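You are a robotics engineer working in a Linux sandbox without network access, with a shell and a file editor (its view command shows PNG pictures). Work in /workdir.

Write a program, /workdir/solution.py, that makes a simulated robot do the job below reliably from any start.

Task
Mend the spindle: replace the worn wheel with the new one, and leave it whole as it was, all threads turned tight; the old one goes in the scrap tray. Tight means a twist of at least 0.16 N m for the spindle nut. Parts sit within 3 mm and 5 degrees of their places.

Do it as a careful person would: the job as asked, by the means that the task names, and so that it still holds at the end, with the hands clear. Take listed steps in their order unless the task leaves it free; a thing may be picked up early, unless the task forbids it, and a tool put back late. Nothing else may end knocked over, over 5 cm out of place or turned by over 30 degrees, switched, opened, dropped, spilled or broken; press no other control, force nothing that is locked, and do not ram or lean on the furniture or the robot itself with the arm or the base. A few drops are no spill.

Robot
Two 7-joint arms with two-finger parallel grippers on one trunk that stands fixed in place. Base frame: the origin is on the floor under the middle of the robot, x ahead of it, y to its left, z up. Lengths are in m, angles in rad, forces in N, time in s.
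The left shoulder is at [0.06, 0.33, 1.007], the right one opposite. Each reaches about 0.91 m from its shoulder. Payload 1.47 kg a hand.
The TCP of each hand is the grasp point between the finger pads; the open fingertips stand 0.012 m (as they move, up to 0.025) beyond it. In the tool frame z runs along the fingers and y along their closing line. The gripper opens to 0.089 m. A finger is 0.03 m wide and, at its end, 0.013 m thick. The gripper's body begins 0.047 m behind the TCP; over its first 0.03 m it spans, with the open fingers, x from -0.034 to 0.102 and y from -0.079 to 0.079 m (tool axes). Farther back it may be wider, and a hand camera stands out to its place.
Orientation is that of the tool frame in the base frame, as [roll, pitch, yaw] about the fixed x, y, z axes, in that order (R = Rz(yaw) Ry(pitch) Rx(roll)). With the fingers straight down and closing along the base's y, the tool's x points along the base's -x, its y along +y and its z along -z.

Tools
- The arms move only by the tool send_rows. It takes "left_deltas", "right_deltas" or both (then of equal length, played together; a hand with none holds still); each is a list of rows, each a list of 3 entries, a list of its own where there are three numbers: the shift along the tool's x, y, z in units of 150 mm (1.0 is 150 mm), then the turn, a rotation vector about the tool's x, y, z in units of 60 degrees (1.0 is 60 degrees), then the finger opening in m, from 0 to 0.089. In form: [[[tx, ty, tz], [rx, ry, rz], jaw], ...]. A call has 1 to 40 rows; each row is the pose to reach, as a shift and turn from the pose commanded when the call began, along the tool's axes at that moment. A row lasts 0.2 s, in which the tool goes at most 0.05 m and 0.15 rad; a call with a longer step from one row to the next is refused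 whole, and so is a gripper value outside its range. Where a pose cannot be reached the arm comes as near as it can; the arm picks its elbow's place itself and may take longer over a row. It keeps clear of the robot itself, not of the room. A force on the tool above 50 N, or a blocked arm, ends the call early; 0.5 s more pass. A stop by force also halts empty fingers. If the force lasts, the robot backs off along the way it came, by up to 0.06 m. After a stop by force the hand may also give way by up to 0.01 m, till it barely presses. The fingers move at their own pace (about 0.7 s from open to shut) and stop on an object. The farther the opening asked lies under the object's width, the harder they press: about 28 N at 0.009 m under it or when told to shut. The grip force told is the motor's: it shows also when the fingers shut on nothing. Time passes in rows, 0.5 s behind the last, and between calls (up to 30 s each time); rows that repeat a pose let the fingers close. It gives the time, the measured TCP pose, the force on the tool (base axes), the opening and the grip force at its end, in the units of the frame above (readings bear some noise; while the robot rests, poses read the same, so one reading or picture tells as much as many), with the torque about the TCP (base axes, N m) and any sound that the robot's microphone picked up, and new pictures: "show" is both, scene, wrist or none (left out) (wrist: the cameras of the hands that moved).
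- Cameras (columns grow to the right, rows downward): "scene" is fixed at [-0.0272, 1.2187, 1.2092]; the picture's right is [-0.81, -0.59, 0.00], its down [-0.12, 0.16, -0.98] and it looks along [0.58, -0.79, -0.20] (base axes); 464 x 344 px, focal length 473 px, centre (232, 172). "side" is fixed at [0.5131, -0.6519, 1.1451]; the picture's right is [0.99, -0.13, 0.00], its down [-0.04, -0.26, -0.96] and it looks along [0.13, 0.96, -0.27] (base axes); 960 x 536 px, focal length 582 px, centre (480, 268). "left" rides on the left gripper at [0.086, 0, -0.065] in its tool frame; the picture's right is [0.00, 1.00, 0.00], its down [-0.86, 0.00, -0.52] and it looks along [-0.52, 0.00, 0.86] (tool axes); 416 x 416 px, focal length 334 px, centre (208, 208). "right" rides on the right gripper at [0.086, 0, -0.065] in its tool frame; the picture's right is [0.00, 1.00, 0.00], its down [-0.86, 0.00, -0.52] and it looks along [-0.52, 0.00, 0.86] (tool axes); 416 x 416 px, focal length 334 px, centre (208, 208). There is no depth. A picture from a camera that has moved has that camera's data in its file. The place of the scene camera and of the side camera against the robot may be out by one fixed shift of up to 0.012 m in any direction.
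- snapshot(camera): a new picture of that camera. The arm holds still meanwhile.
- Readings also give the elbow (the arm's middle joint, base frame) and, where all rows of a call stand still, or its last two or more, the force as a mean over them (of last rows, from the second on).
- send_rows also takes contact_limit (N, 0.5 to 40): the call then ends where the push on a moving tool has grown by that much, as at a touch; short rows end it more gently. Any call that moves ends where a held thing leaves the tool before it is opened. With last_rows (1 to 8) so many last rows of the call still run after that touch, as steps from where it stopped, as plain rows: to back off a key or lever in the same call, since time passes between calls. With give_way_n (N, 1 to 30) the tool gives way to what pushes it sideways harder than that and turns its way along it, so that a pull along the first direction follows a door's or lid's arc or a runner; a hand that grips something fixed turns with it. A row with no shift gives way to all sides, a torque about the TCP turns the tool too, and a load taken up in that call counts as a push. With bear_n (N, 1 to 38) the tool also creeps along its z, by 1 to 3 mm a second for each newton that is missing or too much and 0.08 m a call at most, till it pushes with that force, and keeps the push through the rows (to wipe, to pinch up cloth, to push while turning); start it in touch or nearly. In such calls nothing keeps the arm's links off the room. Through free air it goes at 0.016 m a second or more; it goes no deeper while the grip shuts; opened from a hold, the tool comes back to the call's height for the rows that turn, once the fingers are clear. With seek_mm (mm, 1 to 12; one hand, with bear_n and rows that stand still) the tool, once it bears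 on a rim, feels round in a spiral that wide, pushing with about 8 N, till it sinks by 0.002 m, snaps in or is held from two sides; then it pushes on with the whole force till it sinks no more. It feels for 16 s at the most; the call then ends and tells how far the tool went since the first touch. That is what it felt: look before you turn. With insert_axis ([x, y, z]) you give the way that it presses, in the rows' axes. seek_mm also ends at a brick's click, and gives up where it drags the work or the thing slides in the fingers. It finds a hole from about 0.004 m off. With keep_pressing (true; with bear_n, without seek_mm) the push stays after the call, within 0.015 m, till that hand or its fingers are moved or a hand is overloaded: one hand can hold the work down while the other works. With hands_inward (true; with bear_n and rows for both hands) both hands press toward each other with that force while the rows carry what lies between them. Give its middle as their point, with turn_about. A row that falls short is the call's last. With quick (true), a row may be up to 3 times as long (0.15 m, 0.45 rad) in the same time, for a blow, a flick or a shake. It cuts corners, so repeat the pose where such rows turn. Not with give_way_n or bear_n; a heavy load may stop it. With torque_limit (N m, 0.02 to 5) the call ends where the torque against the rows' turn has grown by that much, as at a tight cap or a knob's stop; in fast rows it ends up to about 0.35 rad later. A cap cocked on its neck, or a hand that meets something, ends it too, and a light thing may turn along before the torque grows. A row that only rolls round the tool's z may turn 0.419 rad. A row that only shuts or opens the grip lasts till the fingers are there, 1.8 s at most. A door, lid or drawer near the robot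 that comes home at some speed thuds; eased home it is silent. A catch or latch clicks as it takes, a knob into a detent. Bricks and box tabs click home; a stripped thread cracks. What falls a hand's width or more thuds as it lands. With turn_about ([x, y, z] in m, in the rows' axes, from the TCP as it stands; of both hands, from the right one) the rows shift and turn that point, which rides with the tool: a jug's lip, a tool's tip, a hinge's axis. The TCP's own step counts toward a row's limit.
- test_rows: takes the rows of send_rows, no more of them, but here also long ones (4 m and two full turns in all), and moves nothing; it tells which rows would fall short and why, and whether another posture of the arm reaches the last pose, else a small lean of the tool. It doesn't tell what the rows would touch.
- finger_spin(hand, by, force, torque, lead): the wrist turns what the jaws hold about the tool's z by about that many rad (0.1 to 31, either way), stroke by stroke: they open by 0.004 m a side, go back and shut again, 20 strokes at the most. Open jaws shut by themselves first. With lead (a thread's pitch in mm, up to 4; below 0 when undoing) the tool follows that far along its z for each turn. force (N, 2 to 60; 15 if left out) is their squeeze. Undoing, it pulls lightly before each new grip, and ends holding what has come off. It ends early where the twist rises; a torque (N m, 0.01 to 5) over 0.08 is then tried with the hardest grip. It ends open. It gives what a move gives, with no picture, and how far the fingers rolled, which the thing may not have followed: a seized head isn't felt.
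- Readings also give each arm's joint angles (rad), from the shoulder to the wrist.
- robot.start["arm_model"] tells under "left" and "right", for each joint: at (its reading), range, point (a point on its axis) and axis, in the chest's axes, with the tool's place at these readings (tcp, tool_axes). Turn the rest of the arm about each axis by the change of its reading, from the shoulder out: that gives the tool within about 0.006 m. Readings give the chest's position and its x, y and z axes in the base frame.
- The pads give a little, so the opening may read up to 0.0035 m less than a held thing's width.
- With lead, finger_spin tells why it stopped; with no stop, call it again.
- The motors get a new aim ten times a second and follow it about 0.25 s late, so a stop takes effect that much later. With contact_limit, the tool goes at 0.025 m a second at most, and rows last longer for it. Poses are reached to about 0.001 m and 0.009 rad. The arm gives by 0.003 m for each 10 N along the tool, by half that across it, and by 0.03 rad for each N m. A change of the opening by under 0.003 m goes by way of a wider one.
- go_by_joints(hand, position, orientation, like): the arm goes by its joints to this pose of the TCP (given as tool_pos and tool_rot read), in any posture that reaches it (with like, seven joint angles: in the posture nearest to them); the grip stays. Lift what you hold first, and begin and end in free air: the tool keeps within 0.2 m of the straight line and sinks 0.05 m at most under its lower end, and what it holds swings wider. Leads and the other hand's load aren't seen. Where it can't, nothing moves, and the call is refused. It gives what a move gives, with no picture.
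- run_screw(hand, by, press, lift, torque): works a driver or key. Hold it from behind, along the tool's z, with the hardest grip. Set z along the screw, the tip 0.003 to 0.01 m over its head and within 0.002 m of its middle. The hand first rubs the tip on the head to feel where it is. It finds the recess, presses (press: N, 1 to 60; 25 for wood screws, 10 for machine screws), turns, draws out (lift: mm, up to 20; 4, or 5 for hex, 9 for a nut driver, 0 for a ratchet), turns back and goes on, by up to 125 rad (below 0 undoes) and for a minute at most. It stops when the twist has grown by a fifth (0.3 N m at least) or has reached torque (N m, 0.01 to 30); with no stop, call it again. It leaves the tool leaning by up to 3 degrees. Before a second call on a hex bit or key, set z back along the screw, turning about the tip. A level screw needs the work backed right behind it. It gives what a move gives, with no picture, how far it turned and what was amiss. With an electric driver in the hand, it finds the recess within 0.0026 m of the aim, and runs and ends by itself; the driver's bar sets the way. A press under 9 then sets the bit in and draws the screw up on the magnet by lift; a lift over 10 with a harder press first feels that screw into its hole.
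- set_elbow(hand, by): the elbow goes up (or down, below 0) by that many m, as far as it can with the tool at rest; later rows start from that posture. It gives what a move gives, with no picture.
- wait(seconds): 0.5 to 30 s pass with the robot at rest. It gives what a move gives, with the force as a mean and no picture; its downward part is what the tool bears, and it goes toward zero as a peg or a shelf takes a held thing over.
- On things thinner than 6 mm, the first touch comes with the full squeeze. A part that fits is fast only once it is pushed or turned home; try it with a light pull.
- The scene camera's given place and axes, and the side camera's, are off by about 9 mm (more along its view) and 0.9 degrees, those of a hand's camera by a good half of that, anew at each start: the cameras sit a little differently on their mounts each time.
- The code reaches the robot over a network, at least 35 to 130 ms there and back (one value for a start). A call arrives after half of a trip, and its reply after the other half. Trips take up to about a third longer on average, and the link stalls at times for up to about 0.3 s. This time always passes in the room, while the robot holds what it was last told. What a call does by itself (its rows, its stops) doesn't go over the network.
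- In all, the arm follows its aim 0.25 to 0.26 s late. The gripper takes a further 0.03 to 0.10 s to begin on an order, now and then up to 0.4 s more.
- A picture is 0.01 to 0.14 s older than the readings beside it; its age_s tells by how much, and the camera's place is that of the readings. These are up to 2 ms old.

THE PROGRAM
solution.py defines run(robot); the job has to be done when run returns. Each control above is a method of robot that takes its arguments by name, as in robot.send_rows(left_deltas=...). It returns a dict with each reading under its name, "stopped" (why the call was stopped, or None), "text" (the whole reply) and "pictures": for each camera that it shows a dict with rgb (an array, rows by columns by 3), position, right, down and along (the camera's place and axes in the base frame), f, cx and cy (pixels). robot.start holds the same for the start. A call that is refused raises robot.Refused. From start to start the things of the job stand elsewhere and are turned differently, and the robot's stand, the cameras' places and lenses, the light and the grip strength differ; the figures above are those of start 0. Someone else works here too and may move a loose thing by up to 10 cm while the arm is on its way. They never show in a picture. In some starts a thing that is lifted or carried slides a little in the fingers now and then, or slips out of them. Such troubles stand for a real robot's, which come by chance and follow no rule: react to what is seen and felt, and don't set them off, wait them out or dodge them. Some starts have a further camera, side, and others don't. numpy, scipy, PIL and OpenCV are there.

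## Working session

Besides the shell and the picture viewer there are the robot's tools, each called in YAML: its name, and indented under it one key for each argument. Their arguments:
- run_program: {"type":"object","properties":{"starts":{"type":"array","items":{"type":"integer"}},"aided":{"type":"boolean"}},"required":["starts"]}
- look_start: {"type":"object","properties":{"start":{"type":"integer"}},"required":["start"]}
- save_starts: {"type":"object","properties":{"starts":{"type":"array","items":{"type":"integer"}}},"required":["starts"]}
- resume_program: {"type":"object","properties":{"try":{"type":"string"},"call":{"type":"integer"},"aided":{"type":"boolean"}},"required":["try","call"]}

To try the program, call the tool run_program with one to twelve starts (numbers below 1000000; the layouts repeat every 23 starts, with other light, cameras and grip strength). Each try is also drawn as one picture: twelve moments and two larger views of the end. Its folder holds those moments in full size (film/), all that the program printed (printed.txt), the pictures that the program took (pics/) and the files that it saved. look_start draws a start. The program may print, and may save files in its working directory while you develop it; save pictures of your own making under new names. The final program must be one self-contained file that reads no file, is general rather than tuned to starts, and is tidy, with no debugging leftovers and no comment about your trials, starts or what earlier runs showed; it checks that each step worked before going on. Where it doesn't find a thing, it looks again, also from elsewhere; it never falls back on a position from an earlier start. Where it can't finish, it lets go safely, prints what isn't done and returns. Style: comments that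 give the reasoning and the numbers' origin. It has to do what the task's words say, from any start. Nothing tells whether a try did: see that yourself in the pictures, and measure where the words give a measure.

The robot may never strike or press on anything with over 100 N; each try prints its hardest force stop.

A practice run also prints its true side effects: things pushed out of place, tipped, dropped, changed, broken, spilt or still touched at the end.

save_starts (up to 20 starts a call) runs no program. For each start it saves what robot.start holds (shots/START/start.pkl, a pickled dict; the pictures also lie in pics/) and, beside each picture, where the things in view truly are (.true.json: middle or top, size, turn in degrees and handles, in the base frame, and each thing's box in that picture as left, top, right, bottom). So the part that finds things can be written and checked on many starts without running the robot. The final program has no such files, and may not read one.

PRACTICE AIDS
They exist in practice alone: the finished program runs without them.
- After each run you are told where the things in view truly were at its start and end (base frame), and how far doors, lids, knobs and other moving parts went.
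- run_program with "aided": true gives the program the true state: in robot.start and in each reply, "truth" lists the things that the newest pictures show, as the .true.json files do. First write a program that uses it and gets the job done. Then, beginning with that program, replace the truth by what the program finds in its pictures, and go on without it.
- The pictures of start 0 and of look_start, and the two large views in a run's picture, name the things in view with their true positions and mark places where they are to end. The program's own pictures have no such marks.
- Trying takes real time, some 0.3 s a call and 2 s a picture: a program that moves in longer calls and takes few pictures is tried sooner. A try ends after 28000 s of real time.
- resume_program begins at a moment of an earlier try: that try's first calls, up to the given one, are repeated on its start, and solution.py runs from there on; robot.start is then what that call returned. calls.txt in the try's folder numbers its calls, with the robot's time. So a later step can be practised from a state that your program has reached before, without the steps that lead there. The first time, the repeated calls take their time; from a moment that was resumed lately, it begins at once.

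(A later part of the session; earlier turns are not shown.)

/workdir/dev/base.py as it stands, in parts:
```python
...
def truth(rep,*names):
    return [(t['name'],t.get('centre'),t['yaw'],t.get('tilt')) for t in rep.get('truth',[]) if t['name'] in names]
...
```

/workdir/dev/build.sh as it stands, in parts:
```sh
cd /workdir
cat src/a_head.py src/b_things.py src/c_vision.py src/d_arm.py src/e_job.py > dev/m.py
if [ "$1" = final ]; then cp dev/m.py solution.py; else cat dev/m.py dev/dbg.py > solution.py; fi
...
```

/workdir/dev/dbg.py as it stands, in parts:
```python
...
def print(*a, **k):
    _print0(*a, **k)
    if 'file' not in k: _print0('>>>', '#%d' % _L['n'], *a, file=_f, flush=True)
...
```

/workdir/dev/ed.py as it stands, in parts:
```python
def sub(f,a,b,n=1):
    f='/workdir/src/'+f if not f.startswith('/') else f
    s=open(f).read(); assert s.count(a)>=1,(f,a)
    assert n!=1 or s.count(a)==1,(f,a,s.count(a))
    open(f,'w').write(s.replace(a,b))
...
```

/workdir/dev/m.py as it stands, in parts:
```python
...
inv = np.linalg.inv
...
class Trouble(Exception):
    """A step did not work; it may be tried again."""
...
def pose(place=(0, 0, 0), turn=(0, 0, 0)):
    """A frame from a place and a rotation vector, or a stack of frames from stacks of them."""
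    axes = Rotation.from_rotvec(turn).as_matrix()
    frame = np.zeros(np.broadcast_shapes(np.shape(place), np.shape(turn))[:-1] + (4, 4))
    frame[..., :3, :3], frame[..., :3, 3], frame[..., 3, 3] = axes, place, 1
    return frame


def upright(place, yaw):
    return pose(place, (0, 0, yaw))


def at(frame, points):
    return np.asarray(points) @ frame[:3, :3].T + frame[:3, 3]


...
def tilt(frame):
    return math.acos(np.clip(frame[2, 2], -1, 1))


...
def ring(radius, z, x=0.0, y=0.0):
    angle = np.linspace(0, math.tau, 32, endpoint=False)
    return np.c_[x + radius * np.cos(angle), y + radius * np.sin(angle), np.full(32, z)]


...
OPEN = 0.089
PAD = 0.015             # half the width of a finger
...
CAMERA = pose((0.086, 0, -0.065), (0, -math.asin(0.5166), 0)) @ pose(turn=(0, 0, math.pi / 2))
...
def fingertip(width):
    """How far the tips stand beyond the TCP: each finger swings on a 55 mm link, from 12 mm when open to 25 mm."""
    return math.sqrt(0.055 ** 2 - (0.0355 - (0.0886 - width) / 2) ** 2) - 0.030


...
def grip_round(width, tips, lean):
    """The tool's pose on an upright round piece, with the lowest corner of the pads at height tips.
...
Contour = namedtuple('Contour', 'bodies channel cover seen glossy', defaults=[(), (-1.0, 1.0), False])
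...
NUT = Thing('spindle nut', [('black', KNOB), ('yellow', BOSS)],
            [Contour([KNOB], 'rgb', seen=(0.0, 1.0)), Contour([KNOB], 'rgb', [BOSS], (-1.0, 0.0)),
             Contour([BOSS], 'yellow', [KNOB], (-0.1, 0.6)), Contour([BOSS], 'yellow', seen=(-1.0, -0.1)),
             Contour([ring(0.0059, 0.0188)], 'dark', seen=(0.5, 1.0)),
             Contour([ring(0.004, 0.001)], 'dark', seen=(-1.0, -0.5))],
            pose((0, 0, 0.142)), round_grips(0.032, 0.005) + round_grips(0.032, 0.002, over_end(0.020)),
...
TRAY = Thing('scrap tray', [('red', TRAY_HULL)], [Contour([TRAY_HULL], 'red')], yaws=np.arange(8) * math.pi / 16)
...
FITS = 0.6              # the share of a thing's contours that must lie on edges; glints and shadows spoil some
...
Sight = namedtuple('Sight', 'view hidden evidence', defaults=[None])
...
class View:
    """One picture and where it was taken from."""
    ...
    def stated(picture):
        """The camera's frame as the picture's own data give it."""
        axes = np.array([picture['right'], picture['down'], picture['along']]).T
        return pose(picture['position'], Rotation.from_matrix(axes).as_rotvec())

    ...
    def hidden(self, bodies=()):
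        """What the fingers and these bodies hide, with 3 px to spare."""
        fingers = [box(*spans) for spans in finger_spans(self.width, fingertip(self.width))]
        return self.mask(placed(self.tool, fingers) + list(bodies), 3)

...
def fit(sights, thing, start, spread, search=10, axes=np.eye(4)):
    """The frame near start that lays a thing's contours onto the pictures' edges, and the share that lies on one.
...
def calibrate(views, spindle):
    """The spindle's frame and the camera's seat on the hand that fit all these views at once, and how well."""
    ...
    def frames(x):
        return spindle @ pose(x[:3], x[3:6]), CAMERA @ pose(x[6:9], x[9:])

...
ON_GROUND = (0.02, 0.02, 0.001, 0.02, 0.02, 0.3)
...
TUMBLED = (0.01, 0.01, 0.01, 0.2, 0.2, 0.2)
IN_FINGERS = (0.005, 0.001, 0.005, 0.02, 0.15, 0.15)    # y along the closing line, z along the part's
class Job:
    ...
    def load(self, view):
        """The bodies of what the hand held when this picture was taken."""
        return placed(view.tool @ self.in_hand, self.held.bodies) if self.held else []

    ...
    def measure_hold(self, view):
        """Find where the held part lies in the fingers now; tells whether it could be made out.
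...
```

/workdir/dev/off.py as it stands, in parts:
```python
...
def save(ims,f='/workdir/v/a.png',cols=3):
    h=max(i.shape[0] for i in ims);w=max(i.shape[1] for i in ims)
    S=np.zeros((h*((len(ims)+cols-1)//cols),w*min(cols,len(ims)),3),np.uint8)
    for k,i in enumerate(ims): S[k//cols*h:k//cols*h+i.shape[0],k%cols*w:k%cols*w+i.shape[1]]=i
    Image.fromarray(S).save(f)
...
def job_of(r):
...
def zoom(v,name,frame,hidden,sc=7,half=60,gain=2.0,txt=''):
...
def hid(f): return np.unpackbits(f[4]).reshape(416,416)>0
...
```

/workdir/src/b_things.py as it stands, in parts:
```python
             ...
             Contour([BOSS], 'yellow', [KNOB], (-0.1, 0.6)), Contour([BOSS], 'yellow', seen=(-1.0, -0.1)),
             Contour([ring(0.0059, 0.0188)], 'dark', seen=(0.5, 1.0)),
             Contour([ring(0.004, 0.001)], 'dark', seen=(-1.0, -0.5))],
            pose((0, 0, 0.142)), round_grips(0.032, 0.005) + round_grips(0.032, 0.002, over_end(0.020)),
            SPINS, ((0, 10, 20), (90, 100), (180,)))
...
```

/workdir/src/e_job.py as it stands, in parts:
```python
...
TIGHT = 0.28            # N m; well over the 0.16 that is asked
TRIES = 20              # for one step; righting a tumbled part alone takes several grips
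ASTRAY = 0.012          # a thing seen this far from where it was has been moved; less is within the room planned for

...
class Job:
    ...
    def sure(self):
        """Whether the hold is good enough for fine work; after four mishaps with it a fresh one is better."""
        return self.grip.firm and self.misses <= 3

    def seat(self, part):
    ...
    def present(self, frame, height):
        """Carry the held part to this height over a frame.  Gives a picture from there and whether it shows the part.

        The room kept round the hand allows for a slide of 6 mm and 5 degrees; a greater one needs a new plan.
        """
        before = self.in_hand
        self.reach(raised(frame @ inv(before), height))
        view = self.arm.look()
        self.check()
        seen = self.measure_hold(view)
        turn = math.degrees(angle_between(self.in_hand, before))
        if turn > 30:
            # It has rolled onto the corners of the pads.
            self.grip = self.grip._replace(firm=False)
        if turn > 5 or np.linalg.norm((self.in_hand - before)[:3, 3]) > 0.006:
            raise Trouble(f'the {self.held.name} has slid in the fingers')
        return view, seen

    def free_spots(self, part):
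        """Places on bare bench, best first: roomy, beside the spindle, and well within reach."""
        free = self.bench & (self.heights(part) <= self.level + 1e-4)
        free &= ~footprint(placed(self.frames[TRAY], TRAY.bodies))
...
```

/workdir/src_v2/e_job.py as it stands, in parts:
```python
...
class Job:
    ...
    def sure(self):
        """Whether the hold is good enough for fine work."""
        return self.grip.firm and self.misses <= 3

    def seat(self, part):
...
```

```bash
cd /workdir; ls runs/032_start43933 runs/032_start43933/pics | head -20; grep -n "finger_spin" runs/032_start43933/calls.txt | cut -c1-330; ls runs/032_start43933/pics | wc -l; sed -n 300,304p runs/032_start43933/calls.txt | cut -c1-250
```

```text
runs/032_start43933:
calls.txt
film
film.png
pics
printed.txt
solution.py

runs/032_start43933/pics:
000_left.json
000_left.png
000_right.json
000_right.png
000_scene.json
000_scene.png
000_side.json
000_side.png
005_left.json
005_left.png
009_left.json
97:97 195.9 s finger_spin
102:102 263.6 s finger_spin
107:107 331.1 s finger_spin
112:112 344.1 s finger_spin
462:462 886.0 s finger_spin
467:467 935.5 s finger_spin
472:472 1001.2 s finger_spin
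180
300 613.7 s snapshot
301 615.4 s send_rows
302 616.7 s send_rows
303 617.5 s go_by_joints
304 619.7 s go_by_joints
```

View /workdir/runs/032_start43933/film.png

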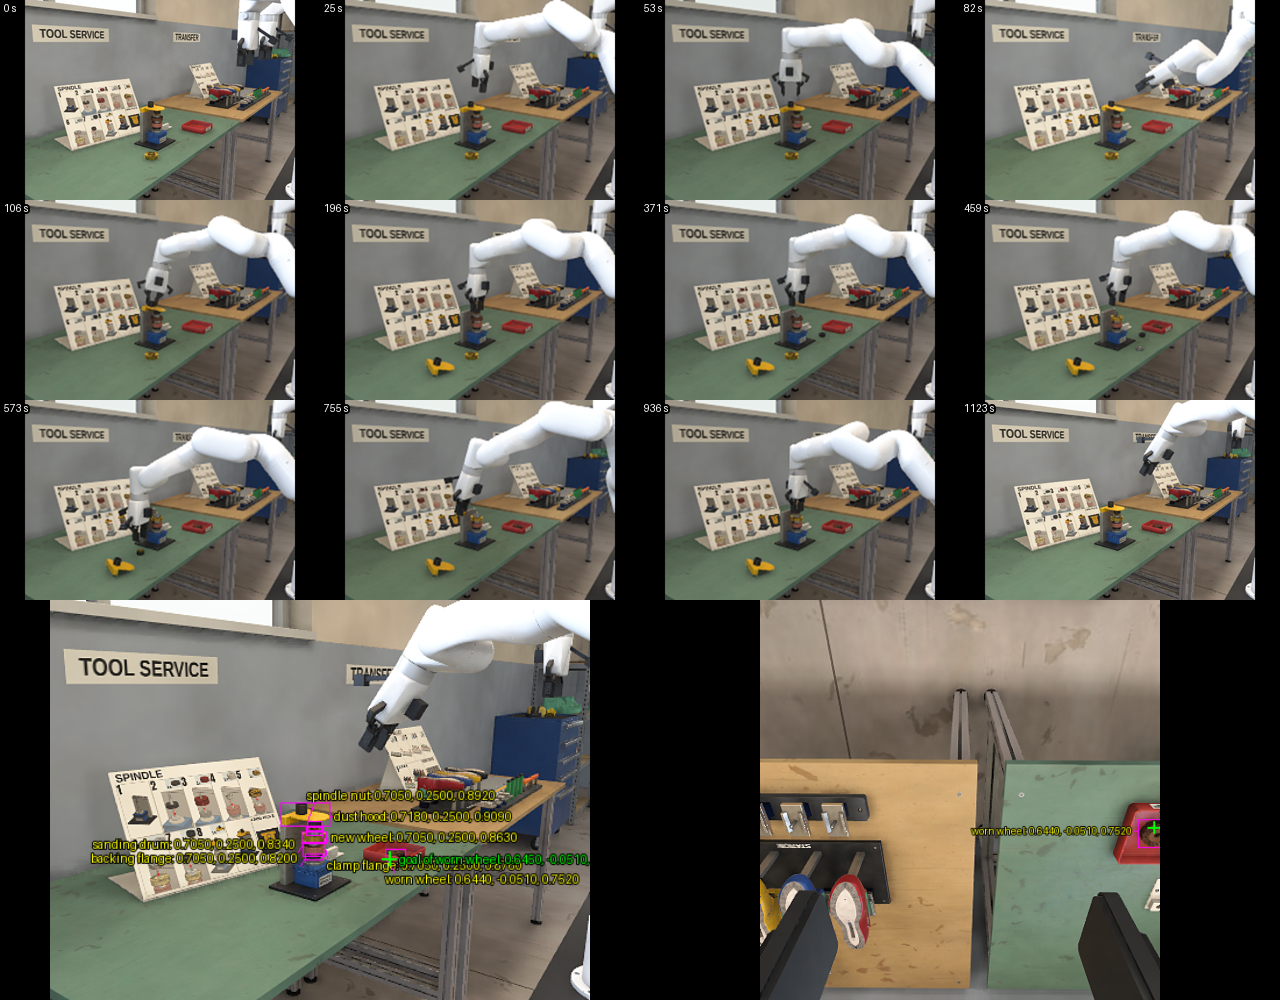

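```bash
cd /workdir && python3 - <<'E'
import glob,cv2,numpy as np,json
fs=[f for f in sorted(glob.glob('runs/032_start43933/pics/*_left.png')) if 325<=int(f.split('/')[-1][:3])<=458]
print(len(fs),[f.split('/')[-1][:3] for f in fs])
ims=[]
for f in fs:
    im=cv2.imread(f); im=np.clip(255*(im/255)**(1/1.5),0,255).astype(np.uint8); im=cv2.resize(im[110:330,98:318],(180,180),interpolation=cv2.INTER_AREA); cv2.putText(im,f.split('/')[-1][:3],(3,14),0,0.5,(255,0,255),1); ims.append(im)
c=8
while len(ims)%c: ims.append(ims[0]*0)
cv2.imwrite('v/a.png',np.vstack([np.hstack(ims[i:i+c]) for i in range(0,len(ims),c)]))
E
```

```text
19 ['334', '340', '346', '350', '356', '369', '375', '382', '386', '391', '402', '405', '411', '418', '430', '437', '444', '451', '458']
```

View /workdir/v/a.png

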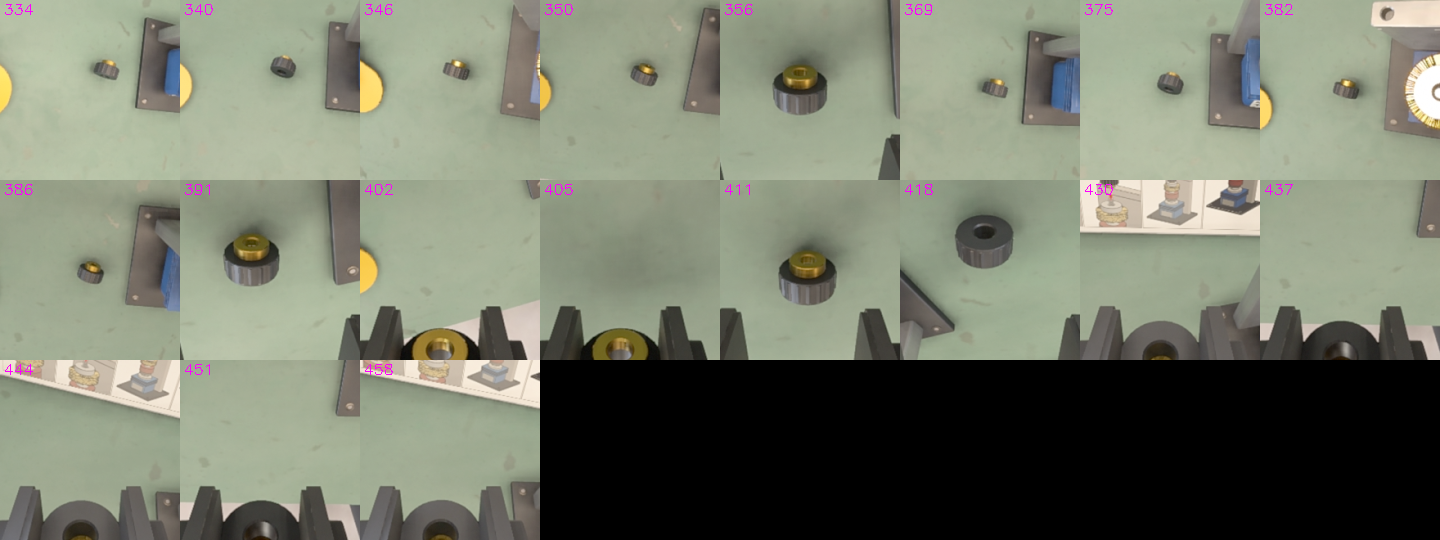

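```bash
cd /workdir && ls runs/032_start43933/pics | grep png | tr '\n' ' ' | sed 's/_left.png//g'; echo; grep -n snapshot runs/032_start43933/calls.txt | cut -d: -f1 | tr '\n' ' '; cat runs/032_start43933/pics/430_left.json; python3 - <<'E'
import glob,cv2,numpy as np,json
ims=[]
for n in (418,430,437,444,451,458,465,468):
    try:
        f='runs/032_start43933/pics/%d_left.png'%n; im=cv2.imread(f); im=np.clip(255*(im/255)**(1/1.5),0,255).astype(np.uint8)
    except Exception: continue
    im=cv2.resize(im[216:416,108:308] if n!=418 else im[108:308,108:308],(400,400),interpolation=cv2.INTER_CUBIC); cv2.putText(im,str(n),(3,14),0,0.5,(255,0,255),1); ims.append(im)
    j=json.load(open(f[:-3]+'json')); print(n,j.get('position'),j.get('along'),j.get('right'))
c=4
while len(ims)%c: ims.append(ims[0]*0)
cv2.imwrite('v/a.png',np.vstack([np.hstack(ims[i:i+c]) for i in range(0,len(ims),c)]))
E
```

```text
000 000_right.png 000_scene.png 000_side.png 005 009 012 016 019 023 027 030 034 037 041 044 062 067 074 079 084 099 102 109 143 146 152 167 170 177 192 194 197 203 210 220 230 235 245 254 259 272 278 284 288 294 304 307 314 320 334 340 346 350 356 369 375 382 386 391 402 405 411 418 430 437 444 451 458 464 467 473 479 489 499 521 526 539 545 551 556 560 564 568 572 577 587 597 601 603 
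4 7 10 13 16 19 22 25 28 31 34 37 51 55 61 65 69 81 84 90 119 122 128 142 145 151 165 167 170 176 182 192 201 206 216 224 229 241 247 253 257 262 272 275 281 287 300 306 312 316 321 334 340 346 350 355 365 368 374 381 392 399 406 413 420 425 428 434 440 450 459 478 483 496 502 508 512 516 520 524 528 533 543 552 556 558 {"position": [0.6563, 0.4033, 1.0444], "right": [-0.205, -0.9788, 0.0032], "down": [-0.8142, 0.1687, -0.5557], "along": [0.5433, -0.1166, -0.8314], "f": 334.0, "cx": 208.0, "cy": 208.0, "age_s": 0.018}418 [0.5864, 0.4418, 0.8818] [0.6504, -0.2904, -0.7019] [0.4066, 0.9136, -0.0011]
430 [0.6563, 0.4033, 1.0444] [0.5433, -0.1166, -0.8314] [-0.205, -0.9788, 0.0032]
437 [0.7914, 0.3947, 1.001] [-0.5763, 0.0138, -0.8171] [-0.0001, -0.9999, -0.0168]
444 [0.6624, 0.394, 1.05] [0.4959, 0.0414, -0.8674] [0.0738, -0.9973, -0.0054]
451 [0.7899, 0.3963, 1.0019] [-0.5745, 0.0058, -0.8185] [0.0036, -0.9999, -0.0095]
458 [0.666, 0.3956, 1.051] [0.4647, 0.0136, -0.8853] [0.0179, -0.9998, -0.006][ WARN:0@0.156] global loadsave.cpp:275 findDecoder imread_('runs/032_start43933/pics/465_left.png'): can't open/read file: check file path/integrity
[ WARN:0@0.156] global loadsave.cpp:275 findDecoder imread_('runs/032_start43933/pics/468_left.png'): can't open/read file: check file path/integrity
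```

View /workdir/v/a.png

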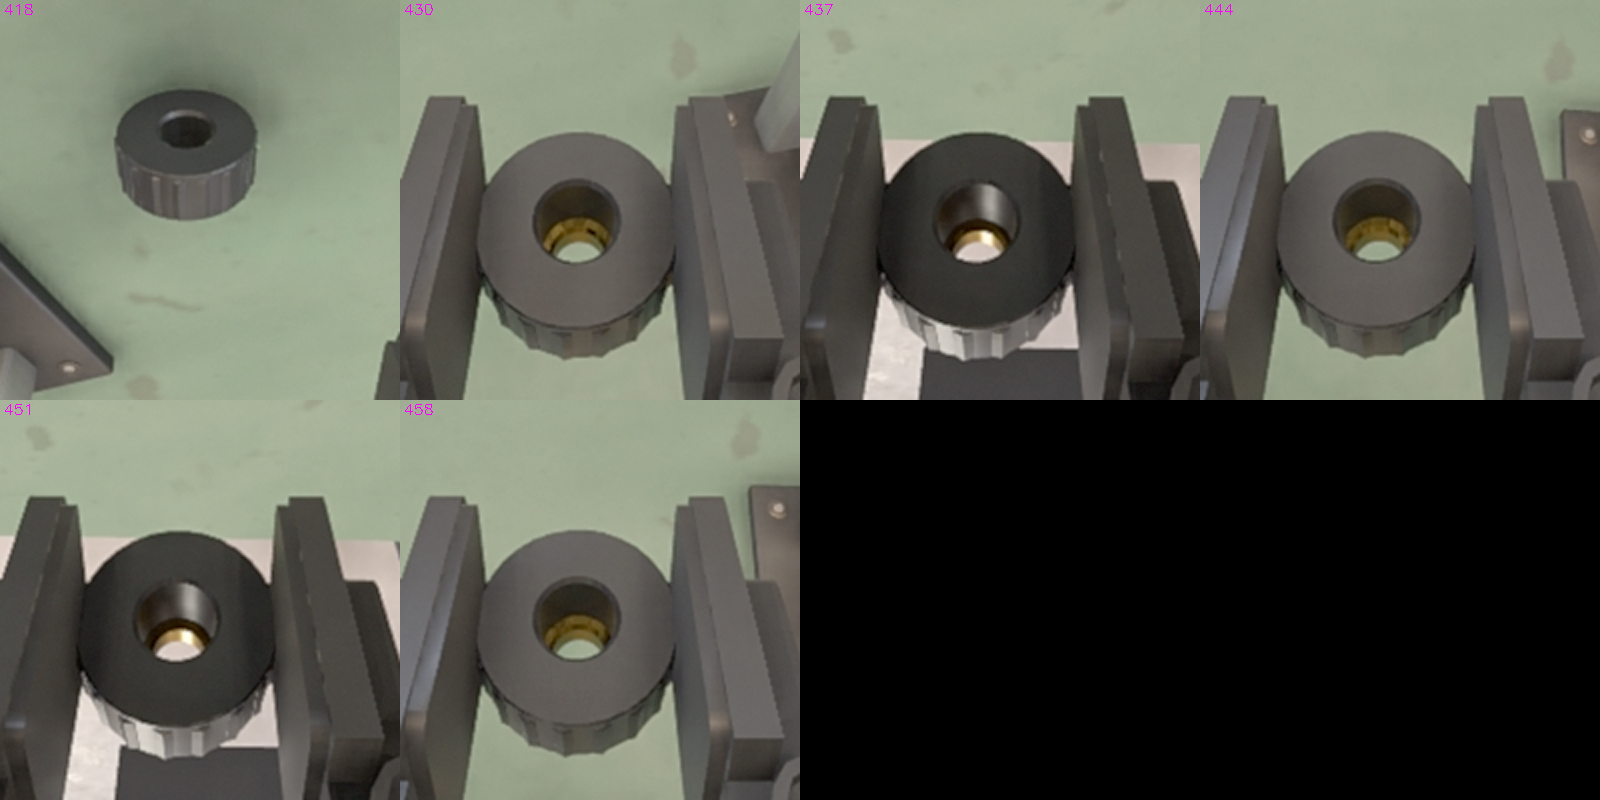

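```bash
cd /workdir/dev && cat > t_glint.py <<'E'
from off import *
import json
def pic(r,n,w=0.031):
    j=json.load(open(f'/workdir/runs/{r}/pics/{n}_left.json')); j['rgb']=np.array(Image.open(f'/workdir/runs/{r}/pics/{n}_left.png').convert('RGB'))
    v=View(j,View.stated(j)@inv(CAMERA),CAMERA,w); v.call=n; return v
if __name__=='__main__':
    ims=[]
    for n in (430,437,444,451,458,464,467):
        v=pic('032_start43933',n); S=[Sight(v,v.hidden())]; out=[]
        ih=inv(grip_round(0.032,0.005,math.radians(15)))
        grasp=np.clip(at(ih,NUT.centre),(-PAD,0,0),(PAD,0,fingertip(.032))); slant=math.atan2(ih[0,2],ih[2,2])
        best=(0,None)
        for sw in (0,-.2,.2,-.5,.5,-.8,.8):
            st=v.tool@pose(grasp,(0,sw,0))@pose(-grasp)@ih
            f,sh=fit(S,NUT,st,IN_FINGERS,18,v.tool@pose(turn=(0,slant+sw,0))); h=inv(v.tool)@f
            out.append('%.0f/%.2f'%(math.degrees(math.atan2(h[0,2],-h[2,2])),sh))
            if sh>best[0]: best=(sh,f)
        print(n,out); ims.append(zoom(v,'spindle nut',best[1],S[0].hidden,3,70,1.5))
    save(ims[:4],cols=4)
E
OMP_NUM_THREADS=1 python3 t_glint.py
```

```text
430 ['17/0.24', '35/0.53', '-2/0.27', '41/0.18', '-11/0.23', '58/0.20', '-31/0.35']
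437 ['18/0.15', '29/0.21', '6/0.25', '41/0.24', '-24/0.39', '57/0.25', '-26/0.39']
444 ['17/0.26', '23/0.28', '-3/0.30', '40/0.21', '-10/0.29', '61/0.21', '-31/0.33']
451 ['14/0.22', '30/0.25', '6/0.21', '42/0.26', '-24/0.42', '56/0.25', '-27/0.38']
458 ['17/0.32', '24/0.27', '-3/0.31', '41/0.20', '-12/0.31', '59/0.20', '-31/0.33']
464 ['19/0.28', '30/0.39', '-3/0.32', '41/0.19', '-10/0.25', '60/0.22', '-31/0.32']
467 ['7/0.27', '31/0.38', '-3/0.29', '41/0.20', '-11/0.26', '60/0.22', '-31/0.36']
```

View /workdir/v/a.png

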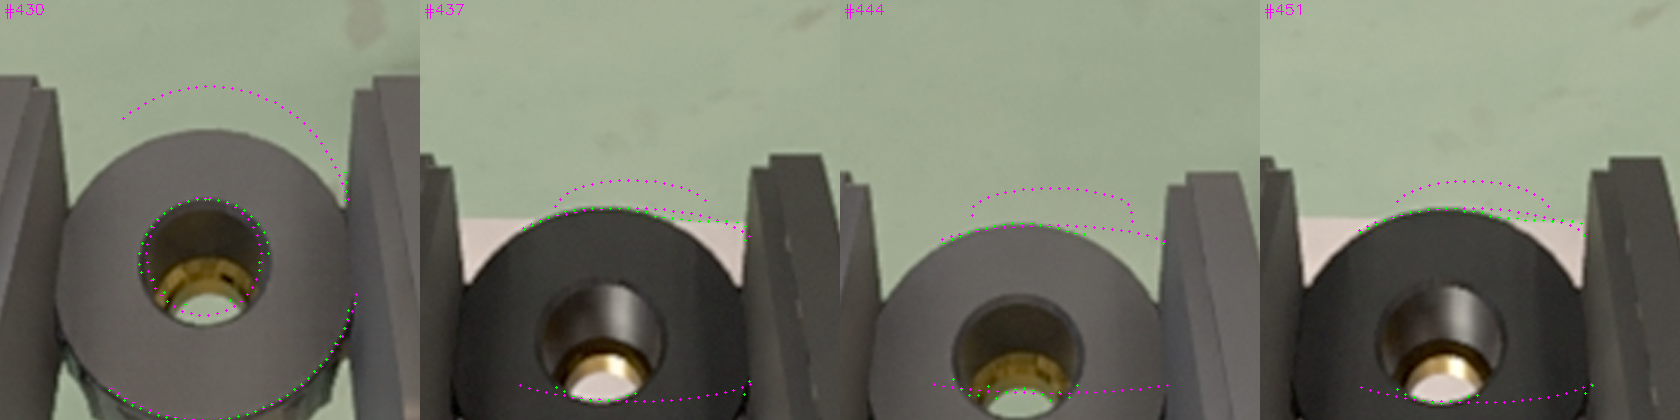

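```bash
cd /workdir/dev && cat > t_glint.py <<'E'
from off import *
import json
def pic(r,n,w=0.031,mount=CAMERA):
    j=json.load(open(f'/workdir/runs/{r}/pics/{n:03d}_left.json')); j['rgb']=np.array(Image.open(f'/workdir/runs/{r}/pics/{n:03d}_left.png').convert('RGB'))
    v=View(j,View.stated(j)@inv(CAMERA),mount,w); v.call=n; return v
if __name__=='__main__':
    r='032_start43933'
    sp,mount,sh=calibrate([pic(r,n,OPEN) for n in (5,9,12,16,19,23,27,30,34,37,41,44)],upright((.705,.25,.74),0)); print(sh,sp[:3,3],(inv(CAMERA)@mount)[:3,3]*1000)
    ims=[]
    for n in (430,437,444,451,458,464,467):
        v=pic(r,n,0.031,mount); S=[Sight(v,v.hidden())]; out=[]
        ih=inv(grip_round(0.032,0.005,math.radians(float(sys.argv[1]))))
        grasp=np.clip(at(ih,NUT.centre),(-PAD,0,0),(PAD,0,fingertip(.032))); slant=math.atan2(ih[0,2],ih[2,2])
        best=(0,None)
        for sw in (0,-.2,.2,-.5,.5,-.8,.8):
            st=v.tool@pose(grasp,(0,sw,0))@pose(-grasp)@ih
            f,sh=fit(S,NUT,st,IN_FINGERS,18,v.tool@pose(turn=(0,slant+sw,0))); h=inv(v.tool)@f
            out.append('%.0f/%.2f'%(math.degrees(math.atan2(h[0,2],-h[2,2])),sh))
            if sh>best[0]: best=(sh,f)
        print(n,out,(inv(v.tool)@best[1])[:3,3]*1000, 'tool lean %.0f'%(180-math.degrees(tilt(v.tool)))); ims.append(zoom(v,'spindle nut',best[1],S[0].hidden,2,85,1.5))
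    save(ims[:4],cols=4)
E
OMP_NUM_THREADS=1 python3 t_glint.py 35;OMP_NUM_THREADS=1 python3 t_glint.py 0
```

```text
0.976703037452079 [0.7  0.25 0.74] [ 3.79 -0.22  9.1 ]
430 ['36/0.50', '68/0.81', '20/0.63', '75/0.66', '6/0.69', '93/0.73', '-8/0.42'] [-21.87   0.42  19.69] tool lean 65
437 ['33/0.59', '42/0.45', '27/0.64', '66/0.31', '3/0.61', '87/0.58', '-2/0.60'] [-16.28   0.52  27.16] tool lean 4
444 ['43/0.50', '69/0.82', '21/0.59', '75/0.67', '5/0.53', '90/0.78', '-9/0.38'] [-21.92   0.38  19.88] tool lean 61
451 ['27/0.65', '44/0.55', '27/0.64', '71/0.65', '9/0.68', '88/0.58', '-2/0.60'] [-18.49  -0.03  35.23] tool lean 4
458 ['43/0.66', '69/0.82', '20/0.61', '77/0.70', '2/0.61', '87/0.78', '-9/0.40'] [-21.85   0.41  20.07] tool lean 59
464 ['36/0.49', '69/0.81', '20/0.61', '75/0.74', '2/0.63', '87/0.79', '-5/0.57'] [-21.86   0.44  20.09] tool lean 59
467 ['36/0.47', '69/0.81', '21/0.59', '62/0.59', '2/0.62', '87/0.76', '-6/0.53'] [-21.93   0.4   20.03] tool lean 59
0.976703037452079 [0.7  0.25 0.74] [ 3.79 -0.22  9.1 ]
430 ['1/0.64', '17/0.44', '-9/0.33', '27/0.50', '-31/0.29', '36/0.50', '-48/0.25'] [-13.27   0.5   32.05] tool lean 65
437 ['5/0.44', '6/0.42', '-5/0.56', '24/0.41', '-31/0.39', '32/0.40', '-47/0.31'] [-6.54  0.18 27.17] tool lean 4
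444 ['-8/0.33', '15/0.49', '-9/0.34', '28/0.49', '-31/0.26', '36/0.50', '-49/0.27'] [-12.19   0.35  27.8 ] tool lean 61
451 ['5/0.46', '6/0.42', '-5/0.59', '26/0.44', '-31/0.39', '43/0.39', '-48/0.34'] [-7.15  0.77 27.74] tool lean 4
458 ['7/0.25', '16/0.48', '-11/0.32', '27/0.49', '-32/0.27', '36/0.50', '-49/0.27'] [-12.03   0.36  28.11] tool lean 59
464 ['7/0.25', '15/0.49', '-9/0.33', '27/0.49', '-32/0.27', '36/0.50', '-49/0.26'] [-12.04   0.36  28.06] tool lean 59
467 ['-0/0.26', '16/0.47', '-9/0.33', '27/0.50', '-31/0.26', '36/0.50', '-49/0.28'] [-6.3   0.52 26.46] tool lean 59
```

View /workdir/v/a.png

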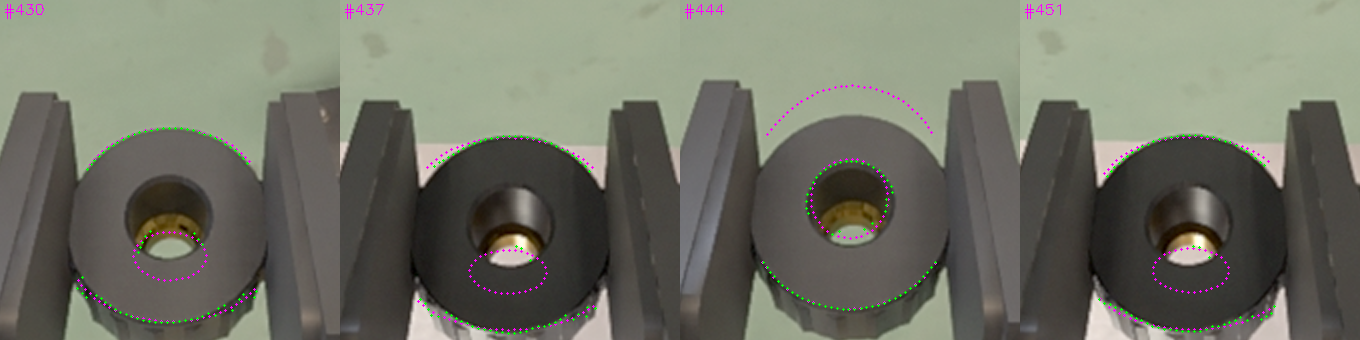

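```bash
cd /workdir/dev && cat > t_glint2.py <<'E'
from t_glint import *
r='032_start43933'
sp,mount,sh=calibrate([pic(r,n,OPEN) for n in (5,9,12,16,19,23,27,30,34,37,41,44)],upright((.705,.25,.74),0))
def run(v,ih):
    S=[Sight(v,v.hidden())]; out=[]
    grasp=np.clip(at(ih,NUT.centre),(-PAD,0,0),(PAD,0,fingertip(.032))); slant=math.atan2(ih[0,2],ih[2,2])
    for sw in (0,-.2,.2,-.5,.5,-.8,.8,-1.1,1.1,-1.4,1.4):
        st=v.tool@pose(grasp,(0,sw,0))@pose(-grasp)@ih
        f,sh=fit(S,NUT,st,IN_FINGERS,18,v.tool@pose(turn=(0,slant+sw,0))); h=inv(v.tool)@f
        out.append((sh,math.degrees(math.atan2(h[0,2],-h[2,2])),h,f,S))
    print(v.call,' '.join('%.0f/%.2f'%(o[1],o[0]) for o in out)); return out
ih=inv(grip_round(0.032,0.005,math.radians(60)))
o=run(pic(r,430,.031,mount),ih); ih=max(o,key=lambda x:x[0])[2]; ims=[]
for n in (437,444,451,458):
    v=pic(r,n,.031,mount); o=run(v,ih)
    if n<445: ims+=[zoom(v,'spindle nut',x[3],x[4][0].hidden,2,85,1.5) for x in (o[0],max(o,key=lambda x:x[0]))]
save(ims,cols=4)
E
OMP_NUM_THREADS=1 python3 t_glint2.py; cat t_hold.py | head -40
```

```text
430 69/0.79 69/0.79 49/0.66 86/0.84 22/0.60 96/0.76 19/0.62 124/0.40 4/0.70 145/0.30 -20/0.34
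437 81/0.75 83/0.73 78/0.72 116/0.31 56/0.61 128/0.29 27/0.65 149/0.32 27/0.63 174/0.42 12/0.46
444 86/0.86 87/0.84 70/0.82 114/0.39 69/0.81 129/0.40 44/0.67 172/0.43 21/0.59 179/0.40 15/0.53
451 81/0.74 83/0.75 79/0.76 117/0.29 56/0.59 129/0.33 37/0.58 148/0.32 27/0.64 176/0.41 14/0.48
458 84/0.79 87/0.81 70/0.81 115/0.42 64/0.71 129/0.37 44/0.66 162/0.24 20/0.60 179/0.41 14/0.55
"""replay of in-hand measurements incl. bare views"""
from off import *
import time
def go(r,name,calls,width):
    j,D,V=job_of(r); part=TH[name]; j.held=part; j.grip=Grip(None,width,0)
    first=True
    for k,v in enumerate(V):
        if v.call in calls:
            if first:
                F=[f for f in D['fits'] if f[0]==k]
                if F: j.in_hand=inv(v.tool)@F[0][2]
                else: j.in_hand=inv([g for g in PORT_GRIPS if abs(g.cost-math.radians(10))<1e-6 and abs(math.degrees(heading(g.tool))+60)<1][0].tool)
                first=False
            b=j.in_hand; t=time.time(); ok=j.measure_hold(v); fr=v.tool@j.in_hand; q=v.truth[name]
            c={'dust hood': (-0.023, 0, -0.0025), 'spindle nut': (0, 0, 0.01), 'clamp flange': (0, 0, 0.005)}.get(name,(0,0,.008))
            sh=fit([Sight(v,v.hidden())],part,fr,(1e-4,)*6,0)[1]
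            print(v.call,ok,'%.2f'%sh,(at(fr,c)-q['centre'])*1000,'tilt %.1f/%s'%(math.degrees(tilt(fr)),q['tilt']),'yaw %.1f/%s'%(math.degrees(heading(fr))-90,q['turned'] if 'turned' in q else q.get('turn')),'chg %.1f'%math.degrees(angle_between(b,j.in_hand)),'%.1fs'%(time.time()-t))
go('024_start4','dust hood',[48,64,122,148],0.028)
go('024_start4','dust hood',[148],0.028)
go('024_start8','clamp flange',[318,328,337,347,356],0.038)
```

View /workdir/v/a.png

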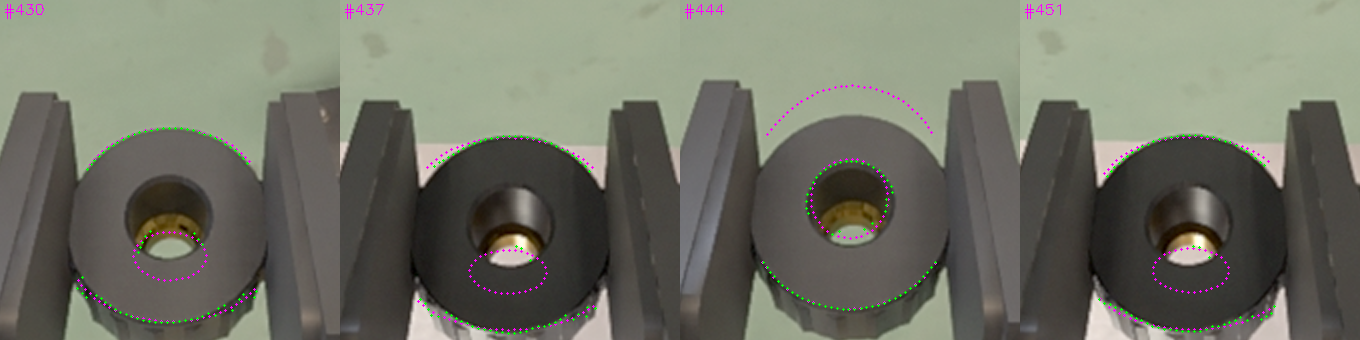

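```bash
cd /workdir/dev && nproc && cat > t_nut.py <<'E'
from off import *
import multiprocessing as mp
base=list(NUT.contours)
VAR={'base':base,
 'rim':base+[Contour([ring(0.0158,0.0195)],'rgb',seen=(0.5,1.0))],
 'rim+ch':base[:4]+base[5:]+[Contour([ring(0.0158,0.0195)],'rgb',seen=(0.5,1.0)),Contour([ring(0.0068,0.0195)],'rgb',seen=(0.5,1.0))],
 'ch':base[:4]+base[5:]+[Contour([ring(0.0068,0.0195)],'rgb',seen=(0.5,1.0))]}
def one(r):
    j,D,V=job_of(r); out=[]; tray=j.frames[TRAY]; done=set(); name='spindle nut'
    for f in D['fits']:
        k,nm,start,spread=f[:4]
        if nm!=name or k in done: continue
        done.add(k); v=V[k]; t=v.truth.get(name)
        if t is None or spread==TUMBLED: continue
        for var,cs in VAR.items():
            NUT.contours=cs; j.frames={TRAY:tray}; j.held=None
            if spread==IN_FINGERS:
                kind='hold'; j.held=NUT; j.grip=NUT.grips[0]; j.in_hand=inv(v.tool)@start; ok=j.measure_hold(v); fr=v.tool@j.in_hand; S=[Sight(v,v.hidden())]
            else:
                kind='spot' if spread==ON_GROUND else 'spin'; S=[Sight(v,hid(f))]
                F=[g for g in D['fits'] if g[0]==k and g[1]==name]; g=max(F,key=lambda g:g[-1])
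                fr,sh=fit(S,NUT,g[2],spread); ok=sh>FITS
                if g[-1]<FITS: continue
            sh=fit(S,NUT,fr,(1e-4,)*6,0)[1]
            out.append((kind,var,r,v.call,ok,sh,(at(fr,(0,0,.01))-t['centre'])*1000,math.degrees(tilt(fr))-t['tilt']))
    return out
if __name__=='__main__':
    cv2.setNumThreads(1)
    runs=[x.split('/')[-2] for p in sys.argv[1:] for x in sorted(glob.glob('/workdir/runs/%s*/data.pkl'%p))]
    with mp.Pool(2) as p: R=sum(p.map(one,['/workdir/runs/'+r for r in runs]),[])
    for kind in ('spot','spin','hold'):
        for var in VAR:
            X=[x for x in R if x[:2]==(kind,var)]; G=[x for x in X if x[4]]; e=np.array([x[6] for x in G]); ti=np.abs([x[7] for x in G])
            print(kind,var,len(G),'/',len(X),'share',np.percentile([x[5] for x in X],[2,10,50]),'mean',e.mean(0).round(1),'sd',e.std(0).round(1),'tilt',np.percentile(ti,[50,90,97,100]).round(1))
    from t_glint import pic
    r='032_start43933'
    sp,mount,sh=calibrate([pic(r,n,OPEN) for n in (5,9,12,16,19,23,27,30,34,37,41,44)],upright((.705,.25,.74),0))
    j=Job.__new__(Job); j.held=NUT; j.grip=NUT.grips[0]
    for var,cs in VAR.items():
        NUT.contours=cs; j.in_hand=inv(grip_round(0.032,0.005,math.radians(65))); o=[]
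        for n in (430,437,444,451,458,464,467):
            ok=j.measure_hold(pic(r,n,.031,mount)); o.append('%s%.0f'%('' if ok else '?',math.degrees(math.atan2(j.in_hand[0,2],-j.in_hand[2,2]))))
        print(var,o)
E
time OMP_NUM_THREADS=1 python3 t_nut.py 024 025 028
```

```text
2
spot base 84 / 84 share [0.82 0.86 0.94] mean [ 0.2 -0.  -0.4] sd [0.6 0.6 0.7] tilt [0.1 0.6 1.1 5.6]
spot rim 84 / 84 share [0.81 0.87 0.93] mean [ 0.3 -0.  -0.1] sd [0.6 0.6 0.7] tilt [0.3 0.7 1.5 5.4]
spot rim+ch 84 / 84 share [0.82 0.87 0.9 ] mean [ 0.3 -0.  -0.2] sd [0.6 0.6 0.7] tilt [0.3 0.7 1.1 5.3]
spot ch 84 / 84 share [0.85 0.86 0.91] mean [ 0.2 -0.  -0.4] sd [0.6 0.6 0.8] tilt [0.3 0.6 0.9 5.6]
spin base 85 / 91 share [0.23 0.9  0.98] mean [ 0.   0.1 -0.4] sd [0.4 0.5 0.8] tilt [0.4 0.7 1.  1.4]
spin rim 84 / 91 share [0.27 0.85 0.93] mean [ 0.2  0.  -0. ] sd [0.5 0.5 0.8] tilt [0.5 1.1 1.3 1.4]
spin rim+ch 84 / 91 share [0.37 0.79 0.85] mean [ 0.3  0.1 -0. ] sd [0.5 0.5 0.8] tilt [0.8 1.3 1.4 1.6]
spin ch 85 / 91 share [0.26 0.78 0.85] mean [ 0.1  0.1 -0.4] sd [0.4 0.5 0.8] tilt [0.4 0.7 1.1 1.4]
hold base 69 / 69 share [0.82 0.85 0.98] mean [-0.1 -0.  -0.3] sd [0.7 0.6 0.9] tilt [0.3 0.9 1.6 3.9]
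hold rim 69 / 69 share [0.83 0.86 0.96] mean [-0.3  0.  -0.5] sd [0.7 0.6 0.8] tilt [0.8 1.4 1.6 2.2]
hold rim+ch 69 / 69 share [0.72 0.8  0.88] mean [-0.2  0.  -0.4] sd [0.7 0.6 0.9] tilt [0.7 1.4 1.7 2.1]
hold ch 69 / 69 share [0.69 0.78 0.87] mean [ 0.   0.  -0.2] sd [0.7 0.6 1. ] tilt [0.6 1.  2.  9.3]
base ['87', '81', '86', '84', '70', '69', '70']
rim ['76', '75', '76', '75', '76', '76', '76']
rim+ch ['76', '75', '76', '75', '76', '76', '76']
ch ['77', '77', '77', '77', '77', '77', '77']
real	1m26.726s
user	2m28.643s
sys	0m2.638s
```

```bash
cd /workdir/dev && python3 - <<'E'
from ed import *
sub('b_things.py','''             Contour([ring(0.0059, 0.0188)], 'dark', seen=(0.5, 1.0)),
''','''             Contour([ring(0.0059, 0.0188)], 'dark', seen=(0.5, 1.0)),
             Contour([ring(0.0158, 0.0195)], 'rgb', seen=(0.85, 1.0)),      # end on, only this rim tells its tilt
''')
sub('e_job.py','''        if turn > 5 or np.linalg.norm((self.in_hand - before)[:3, 3]) > 0.006:
            raise Trouble(f'the {self.held.name} has slid in the fingers')
        return view, seen
''','''        if turn > 5 or np.linalg.norm((self.in_hand - before)[:3, 3]) > 0.006:
            if self.misses < 2 * MISHAPS:
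                raise Trouble(f'the {self.held.name} has slid in the fingers')
            # Pictures that go on disagreeing are not to be trusted; it is set down by touch as planned.
            self.in_hand, seen = before, False
        return view, seen
''')
sub('e_job.py','''TRIES = 20              # for one step; righting a tumbled part alone takes several grips
''','''TRIES = 40              # for one step; each slip may leave a part tumbled, which takes several grips to right
MISHAPS = 3             # after more than these with one hold, a fresh one is better
''')
sub('e_job.py','''        """Whether the hold is good enough for fine work; after four mishaps with it a fresh one is better."""
        return self.grip.firm and self.misses <= 3
''','''        """Whether the hold is good enough for fine work."""
        return self.grip.firm and self.misses <= MISHAPS
''')
E
cd .. && bash dev/build.sh && cd dev && sed -i "s/^base=list(NUT.contours)/base=list(NUT.contours)/; s/^VAR={'base':base,/VAR={'base':base} or {/" t_nut.py && OMP_NUM_THREADS=1 python3 t_nut.py 024 025 028; python3 -c "
import random; random.seed(6)
for _ in range(3): print([23*random.randrange(10,40000)+k for k in list(range(12,23))+[5]]); print([23*random.randrange(10,40000)+k for k in range(12)])"
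```

```text
1886 solution.py
spot base 84 / 84 share [0.81 0.87 0.93] mean [ 0.3 -0.  -0.1] sd [0.6 0.6 0.7] tilt [0.3 0.7 1.5 5.4]
spin base 85 / 91 share [0.23 0.85 0.93] mean [ 0.2  0.1 -0. ] sd [0.4 0.5 0.8] tilt [0.5 0.8 1.2 1.4]
hold base 69 / 69 share [0.82 0.85 0.98] mean [-0.1 -0.  -0.3] sd [0.7 0.6 0.9] tilt [0.3 0.9 1.6 3.9]
base ['76', '76', '76', '75', '76', '76', '76']
[865157, 121683, 731345, 394580, 55745, 914, 219668, 884254, 709064, 562716, 481665, 33217]
[411263, 737059, 298841, 624269, 811628, 813055, 142238, 291118, 849490, 834702, 400463, 919781]
[133044, 640402, 506060, 140614, 546105, 618165, 377793, 671320, 141585, 297434, 439161, 147274]
[69069, 887387, 303004, 543424, 733842, 292220, 775980, 868280, 759445, 43065, 544949, 369368]
[907270, 647923, 458956, 538928, 888276, 180498, 135419, 754143, 791979, 300378, 176340, 916992]
[404018, 470926, 295989, 572726, 729380, 335966, 208386, 900618, 316603, 787276, 19100, 284728]
```

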